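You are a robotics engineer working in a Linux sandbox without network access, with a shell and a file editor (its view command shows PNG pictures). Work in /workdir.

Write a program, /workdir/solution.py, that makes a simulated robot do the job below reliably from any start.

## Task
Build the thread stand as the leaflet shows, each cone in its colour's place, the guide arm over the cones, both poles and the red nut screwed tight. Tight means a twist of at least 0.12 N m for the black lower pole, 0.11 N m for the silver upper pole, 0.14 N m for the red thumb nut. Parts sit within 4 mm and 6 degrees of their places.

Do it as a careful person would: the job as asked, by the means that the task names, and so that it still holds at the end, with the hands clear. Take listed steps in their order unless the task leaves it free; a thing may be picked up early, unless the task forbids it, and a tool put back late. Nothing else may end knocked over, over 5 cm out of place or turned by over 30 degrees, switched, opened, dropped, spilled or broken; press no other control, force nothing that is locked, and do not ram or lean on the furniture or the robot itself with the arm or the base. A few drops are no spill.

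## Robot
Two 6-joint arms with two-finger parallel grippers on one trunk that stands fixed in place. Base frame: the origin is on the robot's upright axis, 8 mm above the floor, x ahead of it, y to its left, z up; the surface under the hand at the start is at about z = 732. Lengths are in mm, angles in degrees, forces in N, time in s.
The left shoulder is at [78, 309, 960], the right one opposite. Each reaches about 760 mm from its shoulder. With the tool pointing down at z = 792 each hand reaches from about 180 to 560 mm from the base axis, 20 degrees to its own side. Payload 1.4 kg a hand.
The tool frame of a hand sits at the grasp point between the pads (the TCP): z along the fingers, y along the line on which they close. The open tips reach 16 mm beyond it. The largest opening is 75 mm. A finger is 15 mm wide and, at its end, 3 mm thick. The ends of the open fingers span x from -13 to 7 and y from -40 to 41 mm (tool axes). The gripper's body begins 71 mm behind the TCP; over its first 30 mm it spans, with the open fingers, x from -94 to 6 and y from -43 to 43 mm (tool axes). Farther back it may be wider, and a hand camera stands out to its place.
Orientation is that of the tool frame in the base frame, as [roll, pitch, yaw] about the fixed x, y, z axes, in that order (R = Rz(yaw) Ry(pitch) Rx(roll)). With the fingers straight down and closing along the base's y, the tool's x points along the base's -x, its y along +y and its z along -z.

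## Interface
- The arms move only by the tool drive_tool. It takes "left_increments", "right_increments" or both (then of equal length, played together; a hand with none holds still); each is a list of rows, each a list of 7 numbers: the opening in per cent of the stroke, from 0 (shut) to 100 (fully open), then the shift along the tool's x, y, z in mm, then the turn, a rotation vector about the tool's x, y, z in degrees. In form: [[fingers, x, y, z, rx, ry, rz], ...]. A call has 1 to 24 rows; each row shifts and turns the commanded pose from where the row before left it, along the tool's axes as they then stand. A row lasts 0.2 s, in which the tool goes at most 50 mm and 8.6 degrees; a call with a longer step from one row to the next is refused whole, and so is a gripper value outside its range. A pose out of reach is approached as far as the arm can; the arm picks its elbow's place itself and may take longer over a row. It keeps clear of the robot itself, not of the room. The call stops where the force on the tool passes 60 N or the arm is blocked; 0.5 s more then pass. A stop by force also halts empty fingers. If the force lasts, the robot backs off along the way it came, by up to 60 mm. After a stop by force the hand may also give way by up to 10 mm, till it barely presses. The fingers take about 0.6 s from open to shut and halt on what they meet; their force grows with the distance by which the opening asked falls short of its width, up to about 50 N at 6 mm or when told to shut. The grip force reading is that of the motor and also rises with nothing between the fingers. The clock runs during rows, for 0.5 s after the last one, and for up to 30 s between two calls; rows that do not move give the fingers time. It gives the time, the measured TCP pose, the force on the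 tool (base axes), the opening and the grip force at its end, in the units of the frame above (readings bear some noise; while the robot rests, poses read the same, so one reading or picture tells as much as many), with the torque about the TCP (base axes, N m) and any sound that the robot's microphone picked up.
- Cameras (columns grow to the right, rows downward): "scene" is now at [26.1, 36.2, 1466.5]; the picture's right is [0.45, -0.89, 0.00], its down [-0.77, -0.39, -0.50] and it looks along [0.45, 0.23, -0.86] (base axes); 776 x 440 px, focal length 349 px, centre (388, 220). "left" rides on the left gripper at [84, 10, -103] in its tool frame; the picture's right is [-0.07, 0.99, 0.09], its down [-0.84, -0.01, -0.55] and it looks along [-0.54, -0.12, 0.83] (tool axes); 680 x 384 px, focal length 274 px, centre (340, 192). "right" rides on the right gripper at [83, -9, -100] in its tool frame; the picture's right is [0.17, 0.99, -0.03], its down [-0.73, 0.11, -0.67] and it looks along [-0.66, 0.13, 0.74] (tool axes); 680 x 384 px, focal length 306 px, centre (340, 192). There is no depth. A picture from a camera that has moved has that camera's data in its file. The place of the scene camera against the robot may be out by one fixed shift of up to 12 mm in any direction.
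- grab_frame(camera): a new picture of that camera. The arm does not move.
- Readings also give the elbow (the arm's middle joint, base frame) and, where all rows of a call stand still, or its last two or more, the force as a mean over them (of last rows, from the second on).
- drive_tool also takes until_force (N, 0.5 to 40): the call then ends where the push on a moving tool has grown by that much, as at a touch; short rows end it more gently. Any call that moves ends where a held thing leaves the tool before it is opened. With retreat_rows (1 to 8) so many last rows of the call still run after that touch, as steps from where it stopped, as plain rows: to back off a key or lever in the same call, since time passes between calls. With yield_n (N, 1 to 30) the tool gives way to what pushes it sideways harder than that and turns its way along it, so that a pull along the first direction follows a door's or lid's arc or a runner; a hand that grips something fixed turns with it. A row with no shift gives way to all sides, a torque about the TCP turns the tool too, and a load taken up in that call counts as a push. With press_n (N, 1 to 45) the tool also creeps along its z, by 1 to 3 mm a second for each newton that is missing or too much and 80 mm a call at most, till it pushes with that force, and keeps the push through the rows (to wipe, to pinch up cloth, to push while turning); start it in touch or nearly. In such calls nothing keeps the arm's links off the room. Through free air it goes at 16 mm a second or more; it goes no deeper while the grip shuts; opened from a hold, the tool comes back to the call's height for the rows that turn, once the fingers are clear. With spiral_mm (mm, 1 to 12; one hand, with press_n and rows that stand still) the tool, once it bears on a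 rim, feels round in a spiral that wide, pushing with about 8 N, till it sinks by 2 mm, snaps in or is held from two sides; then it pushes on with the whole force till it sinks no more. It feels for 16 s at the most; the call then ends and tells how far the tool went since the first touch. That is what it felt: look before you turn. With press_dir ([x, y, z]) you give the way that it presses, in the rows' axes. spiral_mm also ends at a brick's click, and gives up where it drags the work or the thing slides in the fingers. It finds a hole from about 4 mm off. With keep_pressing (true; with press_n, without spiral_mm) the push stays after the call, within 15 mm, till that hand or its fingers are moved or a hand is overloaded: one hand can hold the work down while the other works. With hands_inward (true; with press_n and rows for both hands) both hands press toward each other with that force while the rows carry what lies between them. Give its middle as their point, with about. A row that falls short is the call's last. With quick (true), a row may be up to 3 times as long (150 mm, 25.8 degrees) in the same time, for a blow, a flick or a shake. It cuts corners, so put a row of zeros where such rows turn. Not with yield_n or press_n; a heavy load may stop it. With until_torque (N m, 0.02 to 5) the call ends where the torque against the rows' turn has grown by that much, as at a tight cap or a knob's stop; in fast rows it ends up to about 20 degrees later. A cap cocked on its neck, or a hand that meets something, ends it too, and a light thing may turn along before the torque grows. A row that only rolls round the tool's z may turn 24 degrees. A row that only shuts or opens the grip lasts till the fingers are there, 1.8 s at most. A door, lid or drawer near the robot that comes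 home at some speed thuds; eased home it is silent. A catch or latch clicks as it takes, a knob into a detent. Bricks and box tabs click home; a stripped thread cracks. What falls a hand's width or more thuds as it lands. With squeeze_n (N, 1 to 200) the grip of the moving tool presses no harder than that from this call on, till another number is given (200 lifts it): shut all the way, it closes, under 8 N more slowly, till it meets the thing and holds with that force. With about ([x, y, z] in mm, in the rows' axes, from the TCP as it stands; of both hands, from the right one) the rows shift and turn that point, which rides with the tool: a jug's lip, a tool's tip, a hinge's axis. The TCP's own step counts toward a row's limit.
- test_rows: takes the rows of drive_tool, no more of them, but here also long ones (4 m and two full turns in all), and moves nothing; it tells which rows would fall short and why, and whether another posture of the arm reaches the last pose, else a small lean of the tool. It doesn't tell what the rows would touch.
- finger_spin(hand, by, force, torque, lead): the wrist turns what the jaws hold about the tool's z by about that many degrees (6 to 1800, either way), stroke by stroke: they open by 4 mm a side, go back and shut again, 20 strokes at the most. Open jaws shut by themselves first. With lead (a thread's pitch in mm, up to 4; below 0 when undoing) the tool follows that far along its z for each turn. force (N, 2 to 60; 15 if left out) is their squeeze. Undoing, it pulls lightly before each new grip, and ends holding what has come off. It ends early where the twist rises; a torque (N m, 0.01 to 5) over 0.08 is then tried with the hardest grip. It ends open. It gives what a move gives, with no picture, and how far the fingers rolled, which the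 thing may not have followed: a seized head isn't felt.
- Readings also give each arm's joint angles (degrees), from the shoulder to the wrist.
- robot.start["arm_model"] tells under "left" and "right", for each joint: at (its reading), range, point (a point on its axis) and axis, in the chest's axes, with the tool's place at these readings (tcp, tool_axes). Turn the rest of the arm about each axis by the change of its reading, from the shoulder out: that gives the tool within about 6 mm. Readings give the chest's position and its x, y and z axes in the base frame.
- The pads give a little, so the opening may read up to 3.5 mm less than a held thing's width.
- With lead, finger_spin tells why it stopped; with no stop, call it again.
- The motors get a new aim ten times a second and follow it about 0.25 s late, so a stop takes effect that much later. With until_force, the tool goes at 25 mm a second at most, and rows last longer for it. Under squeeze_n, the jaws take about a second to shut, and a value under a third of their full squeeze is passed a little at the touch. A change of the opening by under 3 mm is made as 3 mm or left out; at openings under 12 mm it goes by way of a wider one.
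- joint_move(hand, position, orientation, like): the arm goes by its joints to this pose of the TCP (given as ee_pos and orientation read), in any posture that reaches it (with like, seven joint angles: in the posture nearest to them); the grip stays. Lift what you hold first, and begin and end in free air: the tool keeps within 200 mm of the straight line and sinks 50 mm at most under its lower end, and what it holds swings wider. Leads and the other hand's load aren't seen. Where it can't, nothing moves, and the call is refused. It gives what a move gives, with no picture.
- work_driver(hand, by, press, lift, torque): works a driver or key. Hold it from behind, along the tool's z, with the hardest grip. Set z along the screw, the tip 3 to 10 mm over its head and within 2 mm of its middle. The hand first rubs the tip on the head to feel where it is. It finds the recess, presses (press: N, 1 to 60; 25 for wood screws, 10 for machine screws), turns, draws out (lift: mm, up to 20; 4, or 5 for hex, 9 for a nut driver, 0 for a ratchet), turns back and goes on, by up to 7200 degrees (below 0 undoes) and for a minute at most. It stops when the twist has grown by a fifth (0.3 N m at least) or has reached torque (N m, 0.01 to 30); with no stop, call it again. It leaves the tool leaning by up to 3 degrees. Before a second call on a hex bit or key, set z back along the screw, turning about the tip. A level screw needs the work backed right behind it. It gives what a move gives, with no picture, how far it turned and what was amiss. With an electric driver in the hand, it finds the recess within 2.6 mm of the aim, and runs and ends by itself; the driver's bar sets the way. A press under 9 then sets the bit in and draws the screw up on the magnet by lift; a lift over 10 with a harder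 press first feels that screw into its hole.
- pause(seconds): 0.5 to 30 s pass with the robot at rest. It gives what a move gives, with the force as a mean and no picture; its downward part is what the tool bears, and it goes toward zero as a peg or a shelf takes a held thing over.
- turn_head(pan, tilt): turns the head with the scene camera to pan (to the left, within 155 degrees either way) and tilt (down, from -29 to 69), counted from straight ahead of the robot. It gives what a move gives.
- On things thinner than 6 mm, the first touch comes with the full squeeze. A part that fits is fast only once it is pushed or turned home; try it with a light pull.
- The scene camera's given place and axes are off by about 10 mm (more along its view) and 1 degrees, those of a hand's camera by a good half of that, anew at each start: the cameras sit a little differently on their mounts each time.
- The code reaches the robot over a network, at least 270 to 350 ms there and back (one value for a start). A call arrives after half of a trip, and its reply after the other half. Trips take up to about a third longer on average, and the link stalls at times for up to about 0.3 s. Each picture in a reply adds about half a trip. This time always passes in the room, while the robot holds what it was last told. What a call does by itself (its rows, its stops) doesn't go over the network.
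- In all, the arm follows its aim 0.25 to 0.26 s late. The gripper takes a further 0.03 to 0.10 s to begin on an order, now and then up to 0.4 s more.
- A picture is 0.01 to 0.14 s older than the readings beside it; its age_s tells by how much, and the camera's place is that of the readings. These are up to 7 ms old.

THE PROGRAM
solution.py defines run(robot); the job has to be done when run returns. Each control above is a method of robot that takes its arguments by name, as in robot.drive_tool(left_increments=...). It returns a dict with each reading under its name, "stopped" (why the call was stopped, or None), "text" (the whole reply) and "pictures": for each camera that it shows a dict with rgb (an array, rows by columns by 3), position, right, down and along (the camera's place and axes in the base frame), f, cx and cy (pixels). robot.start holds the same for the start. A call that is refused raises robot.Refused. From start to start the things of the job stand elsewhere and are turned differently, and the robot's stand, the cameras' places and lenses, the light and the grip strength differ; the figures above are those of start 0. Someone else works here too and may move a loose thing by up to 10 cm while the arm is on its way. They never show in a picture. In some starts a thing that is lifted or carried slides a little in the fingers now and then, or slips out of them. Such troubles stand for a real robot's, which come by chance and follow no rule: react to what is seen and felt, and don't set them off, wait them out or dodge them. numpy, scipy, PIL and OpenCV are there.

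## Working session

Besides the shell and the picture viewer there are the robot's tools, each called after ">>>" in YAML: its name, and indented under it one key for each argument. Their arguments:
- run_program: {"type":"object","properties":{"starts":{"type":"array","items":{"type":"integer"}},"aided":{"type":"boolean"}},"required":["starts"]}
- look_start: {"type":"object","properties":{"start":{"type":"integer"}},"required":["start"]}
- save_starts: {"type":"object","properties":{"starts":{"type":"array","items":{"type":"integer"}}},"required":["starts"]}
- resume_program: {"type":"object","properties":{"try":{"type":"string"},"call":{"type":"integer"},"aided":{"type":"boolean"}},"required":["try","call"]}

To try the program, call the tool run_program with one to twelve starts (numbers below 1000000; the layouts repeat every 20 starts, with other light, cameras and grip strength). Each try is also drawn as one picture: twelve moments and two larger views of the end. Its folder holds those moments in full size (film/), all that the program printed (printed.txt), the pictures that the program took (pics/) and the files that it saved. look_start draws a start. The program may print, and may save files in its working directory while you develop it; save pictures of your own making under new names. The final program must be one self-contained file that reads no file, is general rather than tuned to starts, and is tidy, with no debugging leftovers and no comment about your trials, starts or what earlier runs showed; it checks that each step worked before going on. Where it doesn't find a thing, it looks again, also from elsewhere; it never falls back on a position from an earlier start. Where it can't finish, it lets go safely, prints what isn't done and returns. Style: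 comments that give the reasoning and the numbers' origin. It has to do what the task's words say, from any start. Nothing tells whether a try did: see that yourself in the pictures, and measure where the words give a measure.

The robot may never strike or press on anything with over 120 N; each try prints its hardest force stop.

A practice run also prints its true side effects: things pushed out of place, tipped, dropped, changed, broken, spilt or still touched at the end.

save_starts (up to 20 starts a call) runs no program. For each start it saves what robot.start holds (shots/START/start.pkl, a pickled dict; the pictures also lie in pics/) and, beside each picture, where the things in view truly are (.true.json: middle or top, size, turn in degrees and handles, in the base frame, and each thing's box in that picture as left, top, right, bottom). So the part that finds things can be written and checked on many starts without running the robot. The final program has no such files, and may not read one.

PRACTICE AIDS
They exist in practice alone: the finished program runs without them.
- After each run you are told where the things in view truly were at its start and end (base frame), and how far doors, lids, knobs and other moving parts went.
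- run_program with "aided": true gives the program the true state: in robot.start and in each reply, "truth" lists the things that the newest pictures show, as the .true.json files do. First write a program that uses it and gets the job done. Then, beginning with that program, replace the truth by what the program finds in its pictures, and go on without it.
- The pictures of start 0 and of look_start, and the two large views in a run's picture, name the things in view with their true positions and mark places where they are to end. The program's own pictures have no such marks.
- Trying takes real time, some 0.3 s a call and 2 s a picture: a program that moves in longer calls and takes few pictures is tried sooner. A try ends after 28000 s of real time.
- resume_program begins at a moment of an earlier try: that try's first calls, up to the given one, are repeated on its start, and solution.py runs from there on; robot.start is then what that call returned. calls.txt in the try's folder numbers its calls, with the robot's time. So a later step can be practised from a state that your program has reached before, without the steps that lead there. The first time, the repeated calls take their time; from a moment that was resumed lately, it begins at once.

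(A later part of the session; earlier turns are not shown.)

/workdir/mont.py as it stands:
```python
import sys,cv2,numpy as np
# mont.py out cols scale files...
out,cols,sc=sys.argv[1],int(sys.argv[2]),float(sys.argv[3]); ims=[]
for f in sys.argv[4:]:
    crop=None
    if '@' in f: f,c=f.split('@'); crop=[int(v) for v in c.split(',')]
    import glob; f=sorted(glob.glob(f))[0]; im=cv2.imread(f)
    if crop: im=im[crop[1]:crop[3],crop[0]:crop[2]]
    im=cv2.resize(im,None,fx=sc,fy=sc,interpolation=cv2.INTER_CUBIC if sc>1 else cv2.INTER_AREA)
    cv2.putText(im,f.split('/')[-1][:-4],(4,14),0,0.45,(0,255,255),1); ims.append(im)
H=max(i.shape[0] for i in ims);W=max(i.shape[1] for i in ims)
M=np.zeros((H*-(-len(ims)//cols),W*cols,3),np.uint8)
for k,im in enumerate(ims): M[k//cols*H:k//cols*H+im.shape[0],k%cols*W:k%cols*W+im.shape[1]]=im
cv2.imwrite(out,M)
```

View /workdir/runs/047_start581/film.png

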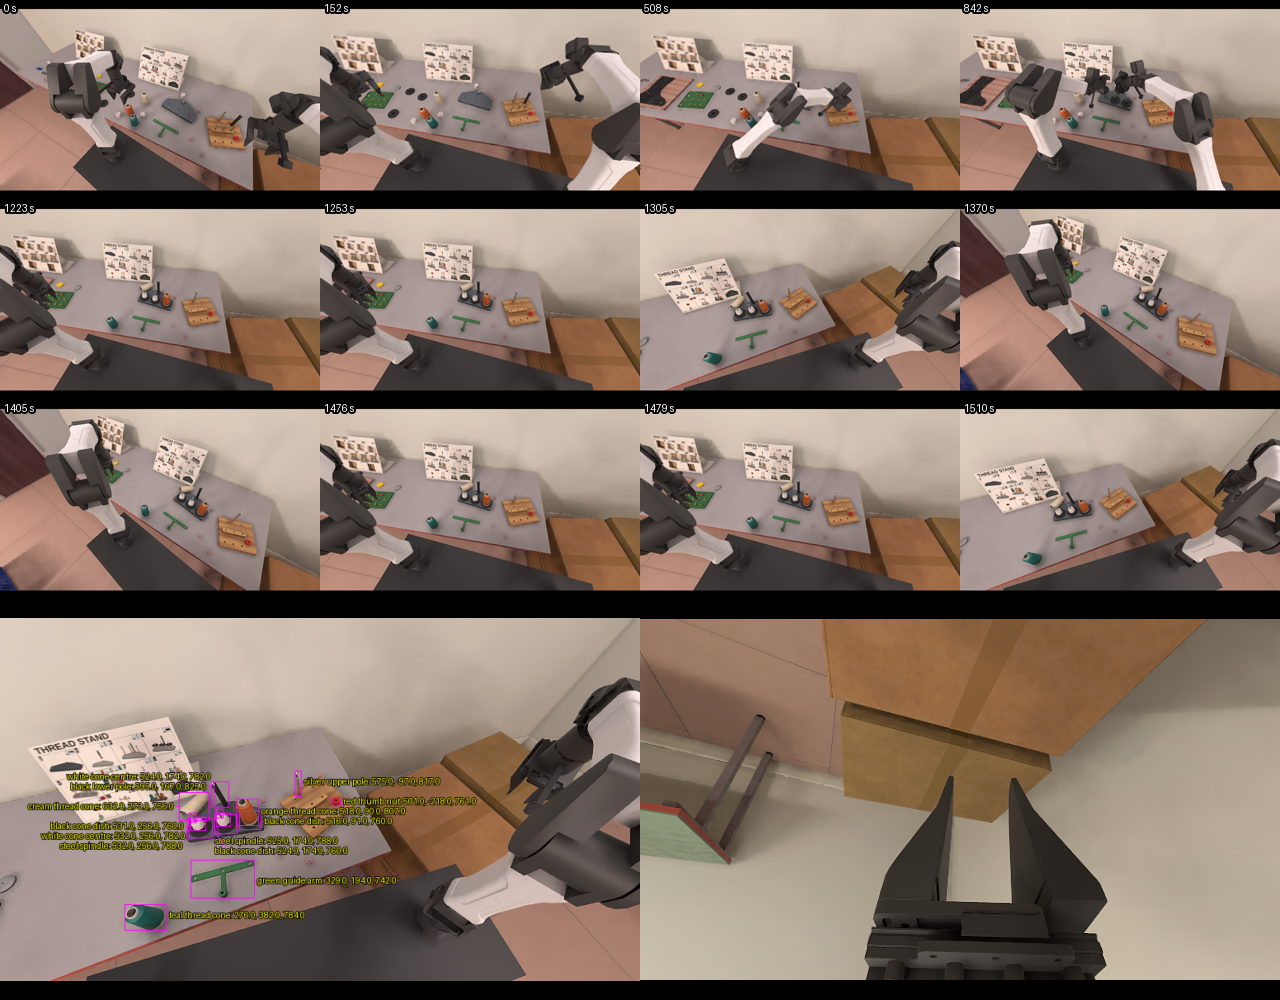

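View /workdir/chk0.png

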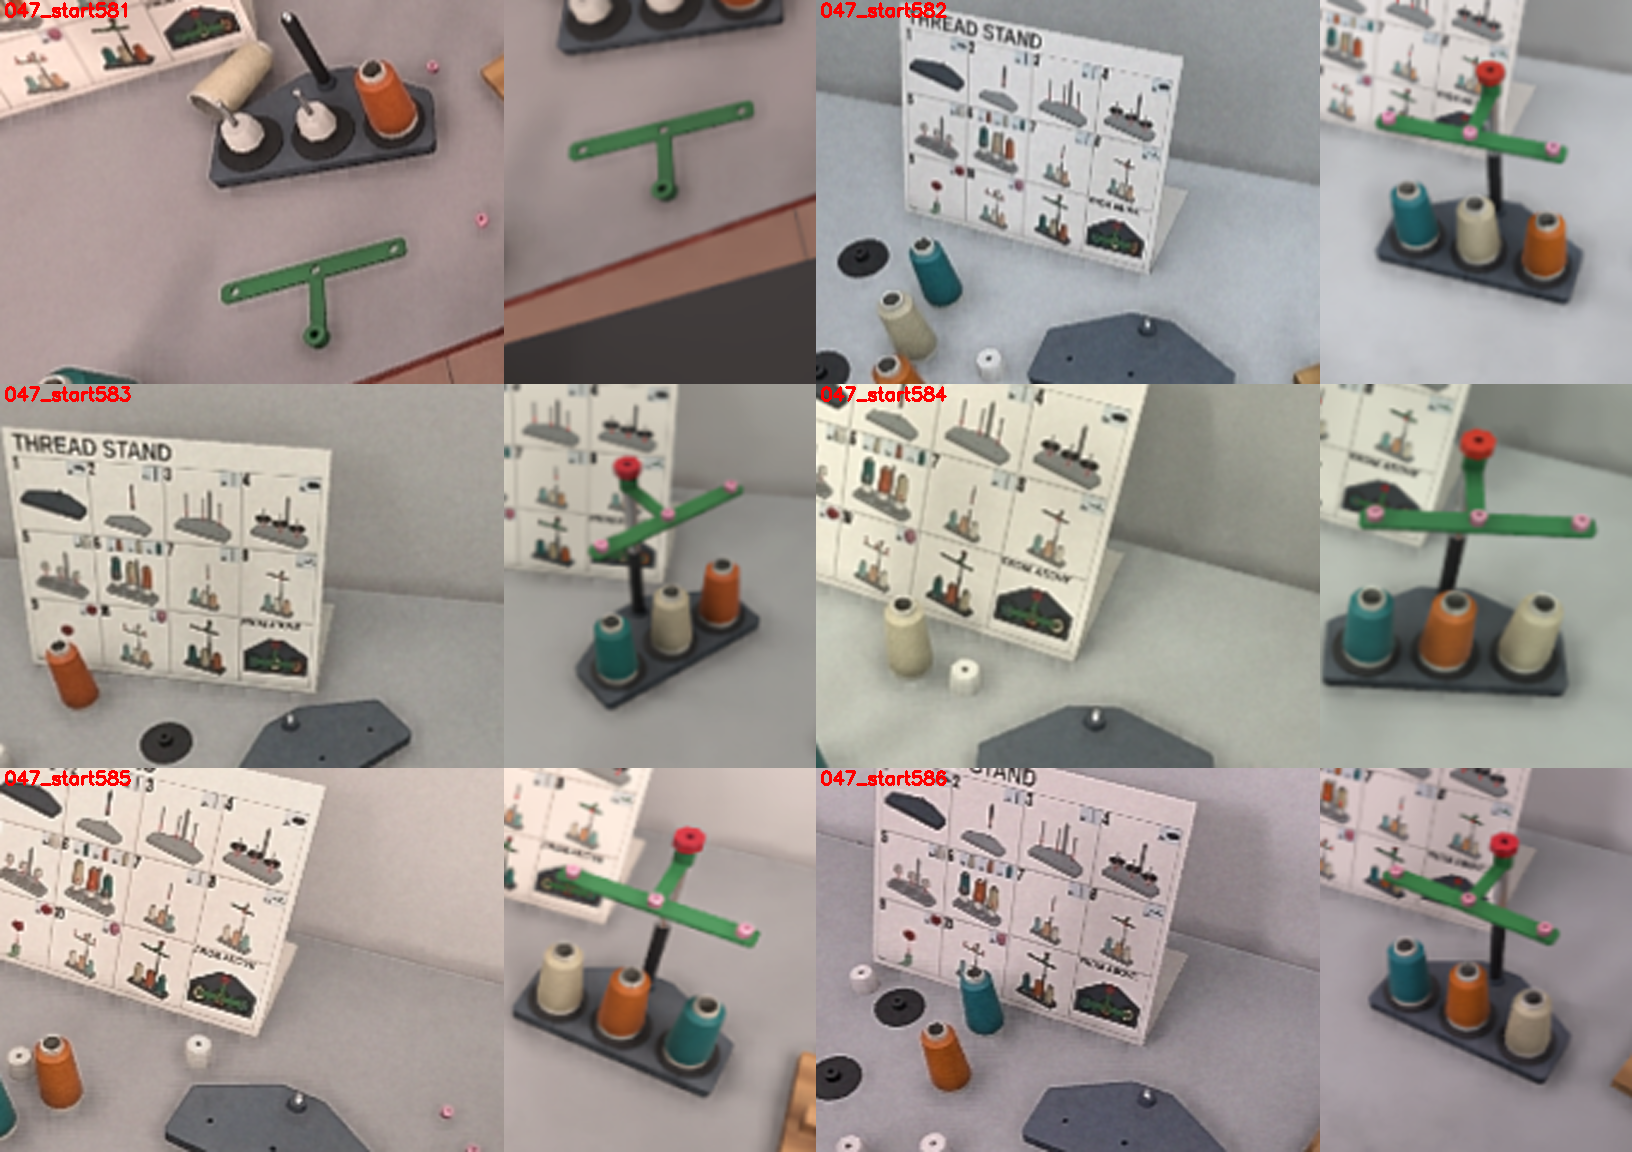

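```bash
cd /workdir && ls runs/047_start581/pics | grep png | tail -90 | tr '\n' ' '; echo; awk '$1>=640 && $1<=700' runs/047_start581/calls.txt | tr '\n' ';'; wc -l src/*.py
```

```text
642_scene.png 645_left.png 647_left.png 649_left.png 662_left.png 664_left.png 672_left.png 675_left.png 677_scene.png 680_left.png 682_left.png 684_left.png 693_scene.png 694_scene.png 696_left.png 698_left.png 700_left.png 702_scene.png 704_left.png 706_left.png 708_left.png 710_scene.png 711_scene.png 712_scene.png 713_scene.png 715_left.png 717_left.png 719_left.png 721_scene.png 722_scene.png 723_scene.png 725_left.png 727_left.png 729_left.png 731_scene.png 732_scene.png 733_scene.png 735_left.png 737_left.png 739_left.png 741_scene.png 743_scene.png 745_scene.png 747_scene.png 749_left.png 751_left.png 753_left.png 755_left.png 757_left.png 759_left.png 761_left.png 763_scene.png 764_scene.png 766_left.png 768_left.png 770_left.png 772_scene.png 773_scene.png 775_scene.png 777_scene.png 779_left.png 781_left.png 783_left.png 786_scene.png 787_scene.png 788_scene.png 789_scene.png 791_scene.png 793_scene.png 795_scene.png 797_left.png 799_left.png 801_left.png 803_left.png 805_left.png 807_left.png 809_left.png 812_right.png 815_left.png 817_left.png 819_left.png 821_scene.png 822_scene.png 823_scene.png 824_scene.png 826_scene.png 828_scene.png 830_left.png 832_left.png 834_left.png 
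640 1167.3 s drive_tool;641 1169.3 s drive_tool;642 1172.5 s drive_tool;643 1173.8 s drive_tool;644 1177.4 s drive_tool;645 1177.8 s grab_frame;646 1178.6 s grab_frame;647 1183.5 s drive_tool;648 1183.8 s grab_frame;649 1186.7 s drive_tool;650 1187.0 s grab_frame;651 1189.2 s drive_tool;652 1189.5 s grab_frame;653 1196.5 s drive_tool;654 1196.8 s grab_frame;655 1202.0 s drive_tool;656 1202.3 s grab_frame;657 1205.3 s drive_tool;658 1205.7 s grab_frame;659 1207.8 s drive_tool;660 1208.2 s grab_frame;661 1222.7 s drive_tool;662 1223.0 s grab_frame;663 1223.8 s grab_frame;664 1224.7 s grab_frame;665 1225.8 s grab_frame;666 1230.8 s drive_tool;667 1231.1 s grab_frame;668 1234.0 s drive_tool;669 1234.4 s grab_frame;670 1236.6 s drive_tool;671 1236.9 s grab_frame;672 1251.1 s drive_tool;673 1251.4 s grab_frame;674 1252.3 s grab_frame;675 1253.2 s grab_frame;676 1258.2 s drive_tool;677 1258.6 s grab_frame;678 1261.5 s drive_tool;679 1261.8 s grab_frame;680 1264.2 s drive_tool;681 1264.5 s grab_frame;682 1278.5 s drive_tool;683 1278.8 s grab_frame;684 1279.7 s grab_frame;685 1280.6 s grab_frame;686 1285.5 s drive_tool;687 1285.8 s grab_frame;688 1288.8 s drive_tool;689 1289.2 s grab_frame;690 1291.4 s drive_tool;691 1291.8 s grab_frame;692 1299.3 s drive_tool;693 1299.7 s grab_frame;694 1302.0 s turn_head;695 1302.3 s grab_frame;696 1304.9 s turn_head;697 1305.2 s grab_frame;698 1307.5 s turn_head;699 1307.8 s grab_frame;700 1312.2 s drive_tool;   172 src/a_geom.py
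   167 src/b_shapes.py
   339 src/c_kin.py
   327 src/d_world.py
   687 src/e_find.py
   227 src/f_motion.py
   191 src/g_look.py
   244 src/h_plan.py
   440 src/i_skills.py
   276 src/j_main.py
  3070 total
```

View /workdir/chk1.png

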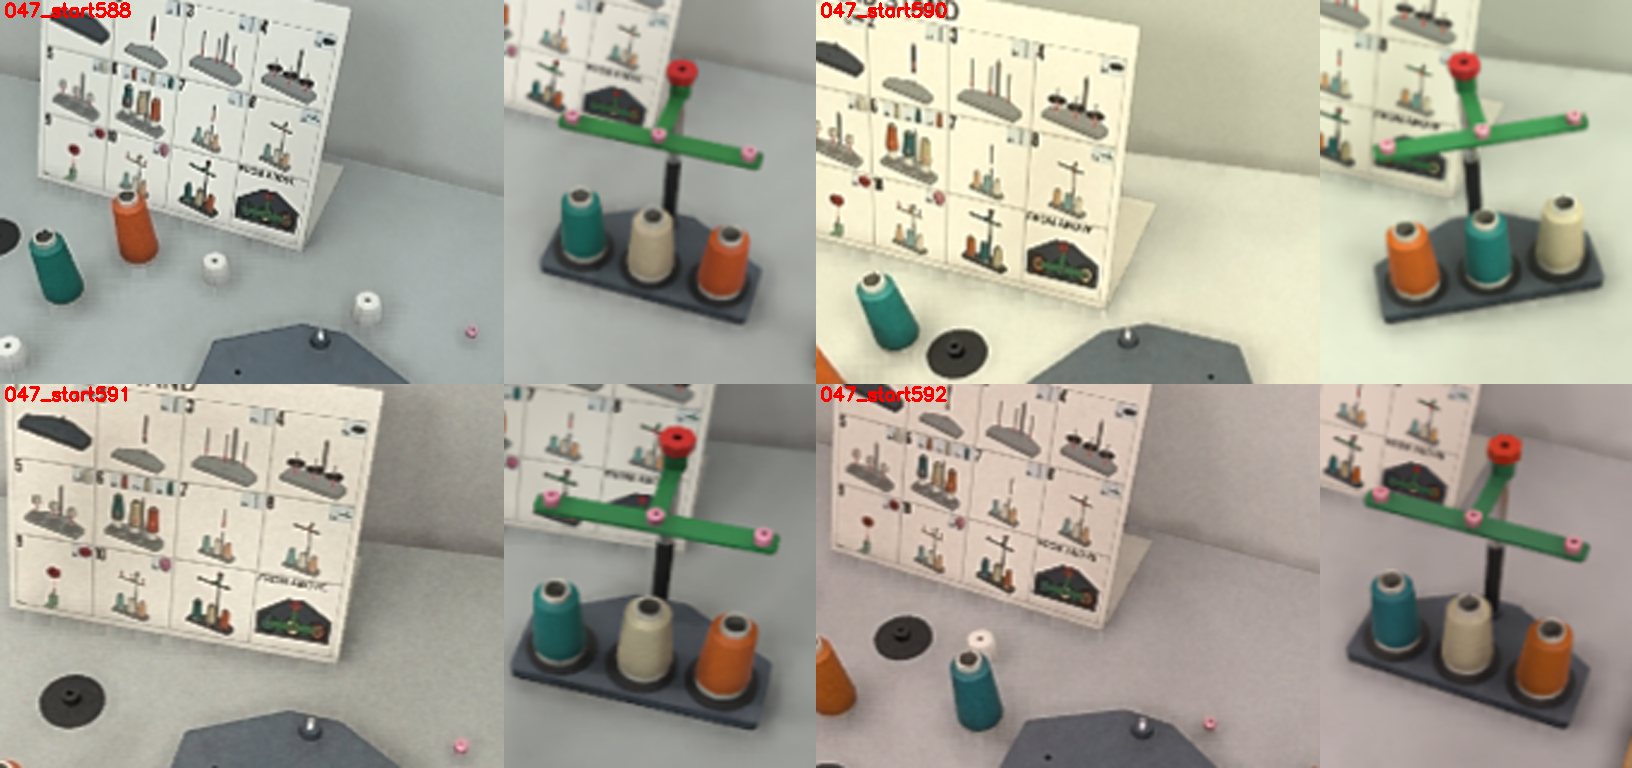

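```bash
cd /workdir && P=runs/047_start581/pics; python3 mont.py m.png 3 0.75 $P/677_scene.png $P/680_left.png $P/682_left.png $P/684_left.png $P/693_scene.png $P/694_scene.png $P/696_left.png $P/698_left.png $P/700_left.png $P/704_left.png $P/706_left.png $P/708_left.png; cat src/h_plan.py
```

```text
# ----------------------------------------------------------------------------
# Choosing grips. The stand is too far and too high for fingers that point straight
# down, so they lean forward. They always close level, across the part's axis.
# ----------------------------------------------------------------------------
class Grip:
    """How a kind of part is held. places: where on its axis the pads may take it, and how far
    behind their tips (low parts get the very tips); lift: what frees it from where it stands."""

    def __init__(self, places, width, squeeze, lift=30.0):
        self.places, self.width, self.squeeze, self.lift = places, width, squeeze, lift
        self.gap = min(STROKE, width + 18)


HARD = 200      # as a squeeze: no limit, which gives about 50 N
# A rod that slips on its way up sinks back into the rack, and may then be held by its very top. Its lift allows
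# for that: a spindle stands 38 mm deep and can slide by 48 mm, a pole sits on a 10 mm peg and can slide by 33 mm.
GRIPS = {
    "lower pole": Grip([(95, 11), (65, 11), (30, 11)], 16.5, HARD, lift=62),
    "upper pole": Grip([(70, 11), (45, 11), (22, 11)], 15.0, HARD, lift=62),
    "spindle": Grip([(60, 11), (85, 11), (25, 11)], 7.4, HARD, lift=100), "dish": Grip([(9, 0)], 20.2, 40),
    "centre": Grip([(12, 0), (20, 0), (20, 7)], 35.0, 30), "guide arm": Grip([(9.5, 0)], 20.6, 50),
    "nut": Grip([(8, 0), (13, 3.5)], 28.5, 26), "eyelet": Grip([(9.5, 0), (12.5, 3.5)], 13.8, 25),
    "foot": Grip([(FOOT_TOP + 5.5, 0)], 23.0, HARD), **{cone: Grip([(76, 9)], 46.0, 25) for cone in CONES},
}
YAWS = np.array(sorted(range(-100, 101, 10), key=abs))      # from the arm's own direction
PITCHES = sorted({*range(-180, 180, 6), 45, 51, 56})    # finer where the arm reaches farthest
BEST_PITCH = 36     # leaves the wrist mid-range over the stand and the camera a good view


def tool_at(point, yaw, pitch, bite, floor=0.0):
    """The tool pose that has a point between the pads, bite behind the tips, which stay off the floor.
    At the very tips it is the lower corner of a leaning pad that holds."""
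    R = tool_turn(yaw, pitch)
    T = pose(R, point - R @ (0 if bite else pitch / 12, 0, 15 - bite))
    return shifted(T, Z * max(0.0, floor + 1.5 - apply(T, TIP_CORNERS)[:, 2].min()))


class Hold(NamedTuple):
    """A hand's place on a part; pitch counts from the part's axis, side from the guide arm's bar."""
    hand: str
    height: float
    bite: float
    pitch: float
    side: float = None

    def tool(self, thing, T, yaw, lean=0.0):
        """The tool pose with the part at T, its axis leaning by lean toward the hand's heading yaw."""
        floor = (thing.shape.cloud @ T[2, :3]).min() * thing.scale() + T[2, 3]
        point = apply(T, (thing.axis + Z * self.height) * thing.scale())
        return tool_at(point, yaw, wrap(self.pitch - lean), self.bite, floor)


class Seat:
    """Where a part goes: its axis meets the point `at` of the thing `on`, and from there it sinks
    by depth, the last mm of that (thread) by being screwed."""

    def __init__(self, kind, on, at, depth, thread=0.0):
        self.kind, self.on, self.at = kind, on, at
        self.depth, self.free = depth * on.scale(), (depth - thread) * on.scale()
        self.friction = [0.08]      # N m that the arm reads while the part turns freely

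    def entry(self):
        return self.on.point(self.at)

    def pose(self, thing, sunk):
        """The pose of the part when it has sunk so far; it heads as the foot does."""
        R = self.on.root().pose()[:3, :3]
        return pose(R, self.entry() - Z * sunk - R @ thing.axis * thing.scale())


def backed_off(T):
    """Where the hand waits before it takes a part and after it has let go."""
    return shifted(T, Z * 12 - 45 * T[:3, 2])


def access_cost(room, T, gap, lift, limit=np.inf):
    """How awkward it is to reach a tool pose from behind and to go straight up from it; inf if it can't be
    done or is above limit. A stretched arm strays, so a straight elbow counts."""
    arm, poses = room.arm, [backed_off(T), T, shifted(T, Z * lift)]
    cost = abs(wrap(yaw_of(T) - heading(T[:3, 3] - arm.root))) / 4
    q = arm.solve(T) if cost < limit else None
    if joint_room(q) < 0:
        return np.inf
    least = min(joint_room(q), *(joint_room(arm.solve(P)) for P in poses[::2]))
    cost += 1.2 * max(0, 15 - least) + 0.6 * max(0, 60 - q[2])
    clear = room.around(q, gap, 20) if least >= 0 and cost < limit else 0
    if clear > 3.5 and cost + 3 * (20 - clear) < limit:
        clear = room.along(poses, gap, clear)
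    return cost + 3 * (20 - clear) if clear > 3.5 else np.inf


def fits_hand(thing, T, tool):
    """Whether the part at T stays clear of the palm and the camera."""
    P = apply(T, thing.shape.cloud * thing.scale())
    return all(shape.distance(apply(inv(B), P)).min() > 5 for shape, B, _ in hand_bodies(tool, 0)[2:])


FALLEN = 35     # degrees; a part that is tilted less only leans on something


def on_its_side(T):
    return FALLEN < tilt_of(T) < 180 - FALLEN


def stances(T, root):
    """(yaw, lean): the headings from which level jaws can take a part at T, and how far it leans that way."""
    axis, spin = T[:3, 2], heading(T[:3, 0])
    if on_its_side(T):
        return [(heading(axis), tilt_of(T)), (heading(axis) + 180, -tilt_of(T))]
    axes = [(yaw, turn(-Z * yaw) @ axis) for yaw in spin + np.round(heading(T[:3, 3] - root) - spin, -1) + YAWS]
    return [(yaw, np.arctan2(ahead, up) / RAD) for yaw, (ahead, aside, up) in axes if abs(aside) < np.sin(11 * RAD)]


class Stop:
    """A pose in which a part rests, with (cost, yaw, lean) for each Hold that a hand can have on it there."""

    def __init__(self, world, thing, T, lift, only=None, reserved=()):
        self.pose, self.lift, self.ways, grip = T, lift, {}, GRIPS[thing.kind]
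        for hand in (hand for hand in HANDS if norm(level(T[:3, 3] - ROOTS[hand])) < 820):
            room = Room(world, hand, [thing], True, reserved)
            for (yaw, lean), place, pitch in itertools.product(stances(T, ROOTS[hand]), grip.places, PITCHES):
                side = round(yaw - heading(T[:3, 0])) % 360 if thing.kind == "guide arm" else None
                hold = Hold(hand, *place, pitch, side)
                upright = abs(lean) < FALLEN
                if -45 < wrap(pitch - lean) < 85 and (hold.bite or upright) and (only is None or hold in only):
                    # A hold that has come to nothing more than once gives way to others.
                    tries = sum(kind == thing.kind and old[:2] == hold[:2] and abs(old.pitch - pitch) < 10
                                for kind, old in world.tried)
                    extra = 4 * grip.places.index(place) + abs(pitch - BEST_PITCH) / 4 * upright
                    extra += 8 * max(0, tries - 1) ** 2
                    tool, limit = hold.tool(thing, T, yaw, lean), self.ways.get(hold, [np.inf])[0] - extra
                    cost = access_cost(room, tool, grip.gap, lift, limit)
                    if cost < limit and fits_hand(thing, T, tool):
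                        self.ways[hold] = cost + extra, yaw, lean
        self.cost = min((way[0] for way in self.ways.values()), default=np.inf)


def present_stop(world, thing):
    """Where a part is now. A lying rod has nothing to be drawn out of."""
    T, lift = thing.pose(), GRIPS[thing.kind].lift
    return Stop(world, thing, T, min(lift, 45) if on_its_side(T) else lift)


class Carry(NamedTuple):
    cost: float
    hold: Hold
    source: Stop
    target: Stop


def easiest_carry(source, target):
    costs = {hold: way[0] + target.ways[hold][0] for hold, way in source.ways.items() if hold in target.ways}
    hold = min(costs, key=costs.get, default=None)
    return Carry(costs.get(hold, np.inf), hold, source, target)


def free_poses(world, thing, R):
    """Roomy poses on the table: between the arms, and close in front of each, where its wrist turns farthest.
    R is the part's turn as the nearer arm sees it."""
    others = KDTree(np.vstack([t.point(t.shape.cloud)[:, :2] for t in world.things if t is not thing]))
    own, options = thing.shape.cloud[::len(thing.shape.cloud) // 80 + 1] * thing.scale(), []
    # A standing part could topple over the table's edge; a lying one may roll a little toward its neighbours.
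    margin, least = (50, 25) if on_its_side(pose(R)) else (25 + thing.shape.radius, 18)
    for spot in itertools.product(range(250, 600, 20), range(-400, 620, 20), [world.table_z()]):
        if max(depth_in(patch, spot) for patch in world.table_patches) > margin:
            away = turn(Z * heading(spot - ROOTS[nearest_hand(spot)]))
            T = shifted(resting_pose(thing.kind, away @ R, thing.scale()), spot)
            room = others.query(apply(T, own)[:, :2])[0].min()
            options += [(min(room, 70), T)] * int(room > least)
    best = {np.argmax([room - 0.35 * norm(T[:2, 3] - wish) for room, T in options])
            for wish in ((380, 0), (300, 0), (470, 0), (320, 300), (320, -300)) if options}
    return [options[i][1] for i in best]


def table_stops(world, thing, tilts, only=None, reserved=()):
    """Stops on the bare table, with the part's top tilted so far away from the arm or toward it."""
    return [Stop(world, thing, T, 30, only, reserved) for tilt in tilts
            for spin in ((0, -90, 90, 180) if thing.kind == "guide arm" else (0, 180) if tilt % 180 else (0,))
            for T in free_poses(world, thing, turn(Z * spin) @ turn(Y * tilt))]


def rests(thing):
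    """The tilts at which a part may be put down. One that stands on its head is righted by way of lying.
    The wrist can't quite lay it flat from there, but it sinks onto its side from 14 degrees short."""
    tilt, upright = tilt_of(thing.pose()), [0] * (thing.kind != "spindle")
    if thing.kind not in FALLEN_TILTS or (tilt < FALLEN and upright):
        return upright
    flat = FALLEN_TILTS[thing.kind][-1]
    return upright + ([flat, flat + 14, 180] if tilt > 180 - FALLEN else [flat])


def plan_carry(world, thing, goal, detours=True):
    """The first Carry on the easiest way to a goal Stop, with the cost of the whole way (inf if there is none).
    Where no one hold suits both ends, the part is set down on the table and taken anew."""
    source = present_stop(world, thing)
    direct = easiest_carry(source, goal)
    detour = 90 if "pole" in thing.kind else 40     # a pole left standing by itself may topple
    if not detours or direct.cost <= source.cost + goal.cost + detour:
        return direct
    stops = table_stops(world, thing, rests(thing))
    best = {stop: easiest_carry(stop, goal) for stop in [source, *stops]}
    for _, a, b in itertools.product(range(3), best, stops):
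        first = easiest_carry(a, b)
        if first.cost + detour + best[b].cost < best[a].cost:
            best[a] = first._replace(cost=first.cost + detour + best[b].cost)
    return best[source]


def plan_strokes(world, thing):
    """(Hold, first yaw, last yaw) of the widest clockwise stroke on a part that is screwed."""
    grip, T, best = GRIPS[thing.kind], thing.pose(), (-np.inf, None)
    for hand in HANDS:
        room = Room(world, hand, [thing], close_work=True)
        for pitch, place in itertools.product(range(0, 85, 6), grip.places[:2]):
            hold, run = Hold(hand, *place, pitch), []
            for yaw in heading(T[:3, 3] - room.arm.root) + np.arange(-50, 51, 10):
                tool = hold.tool(thing, shifted(T, -Z * 4), yaw)      # it sinks as it is screwed
                q = room.arm.solve(tool)
                free = (joint_room(q) > 5 and room.around(q, grip.gap, 12) > 10 and fits_hand(thing, T, tool)
                        and joint_room(room.arm.solve(backed_off(shifted(tool, Z * 6)))) > 1)
                run = run + [(yaw, q[2])] if free else []
                merit = len(run) - abs(pitch - BEST_PITCH) / 20 - max(0, 60 - min([60] + [e for _, e in run])) / 7
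                if len(run) > 2 and merit > best[0]:
                    best = merit, (hold, run[-1][0], run[0][0])
    if best[1] is None:
        raise Trouble("no hand can turn the %s" % thing.kind)
    return best[1]


def plan_pinch(world, guide, swing_by):
    """(hand, tool pose) at which shutting fingers swing the guide arm so far, or as far as they open."""
    rooms = {hand: Room(world, hand, close_work=True) for hand in HANDS}
    for limit in (14, 9, 5):
        T = turned(guide.pose(), Z * np.clip(swing_by, -limit, limit), guide.point(guide.axis))
        pinches = [(hand, tool_at(apply(T, at), heading(T[:3, 0]) + spin + back, pitch, 6))
                   for at, spin in (((0, -8, 2), 90), ((-70, -36.8, 2), 0), ((70, -36.8, 2), 0))
                   for hand, back, pitch in itertools.product(HANDS, (0, 180), (24, 36, 48))]
        costs = [access_cost(rooms[hand], tool, STROKE, 10) for hand, tool in pinches]
        if min(costs) < np.inf:
            debug(" pinch", limit, np.argmin(costs) // 12, "%.0f" % min(costs))
            return pinches[np.argmin(costs)]
    raise NoWay("no hand can swing the guide arm")
```

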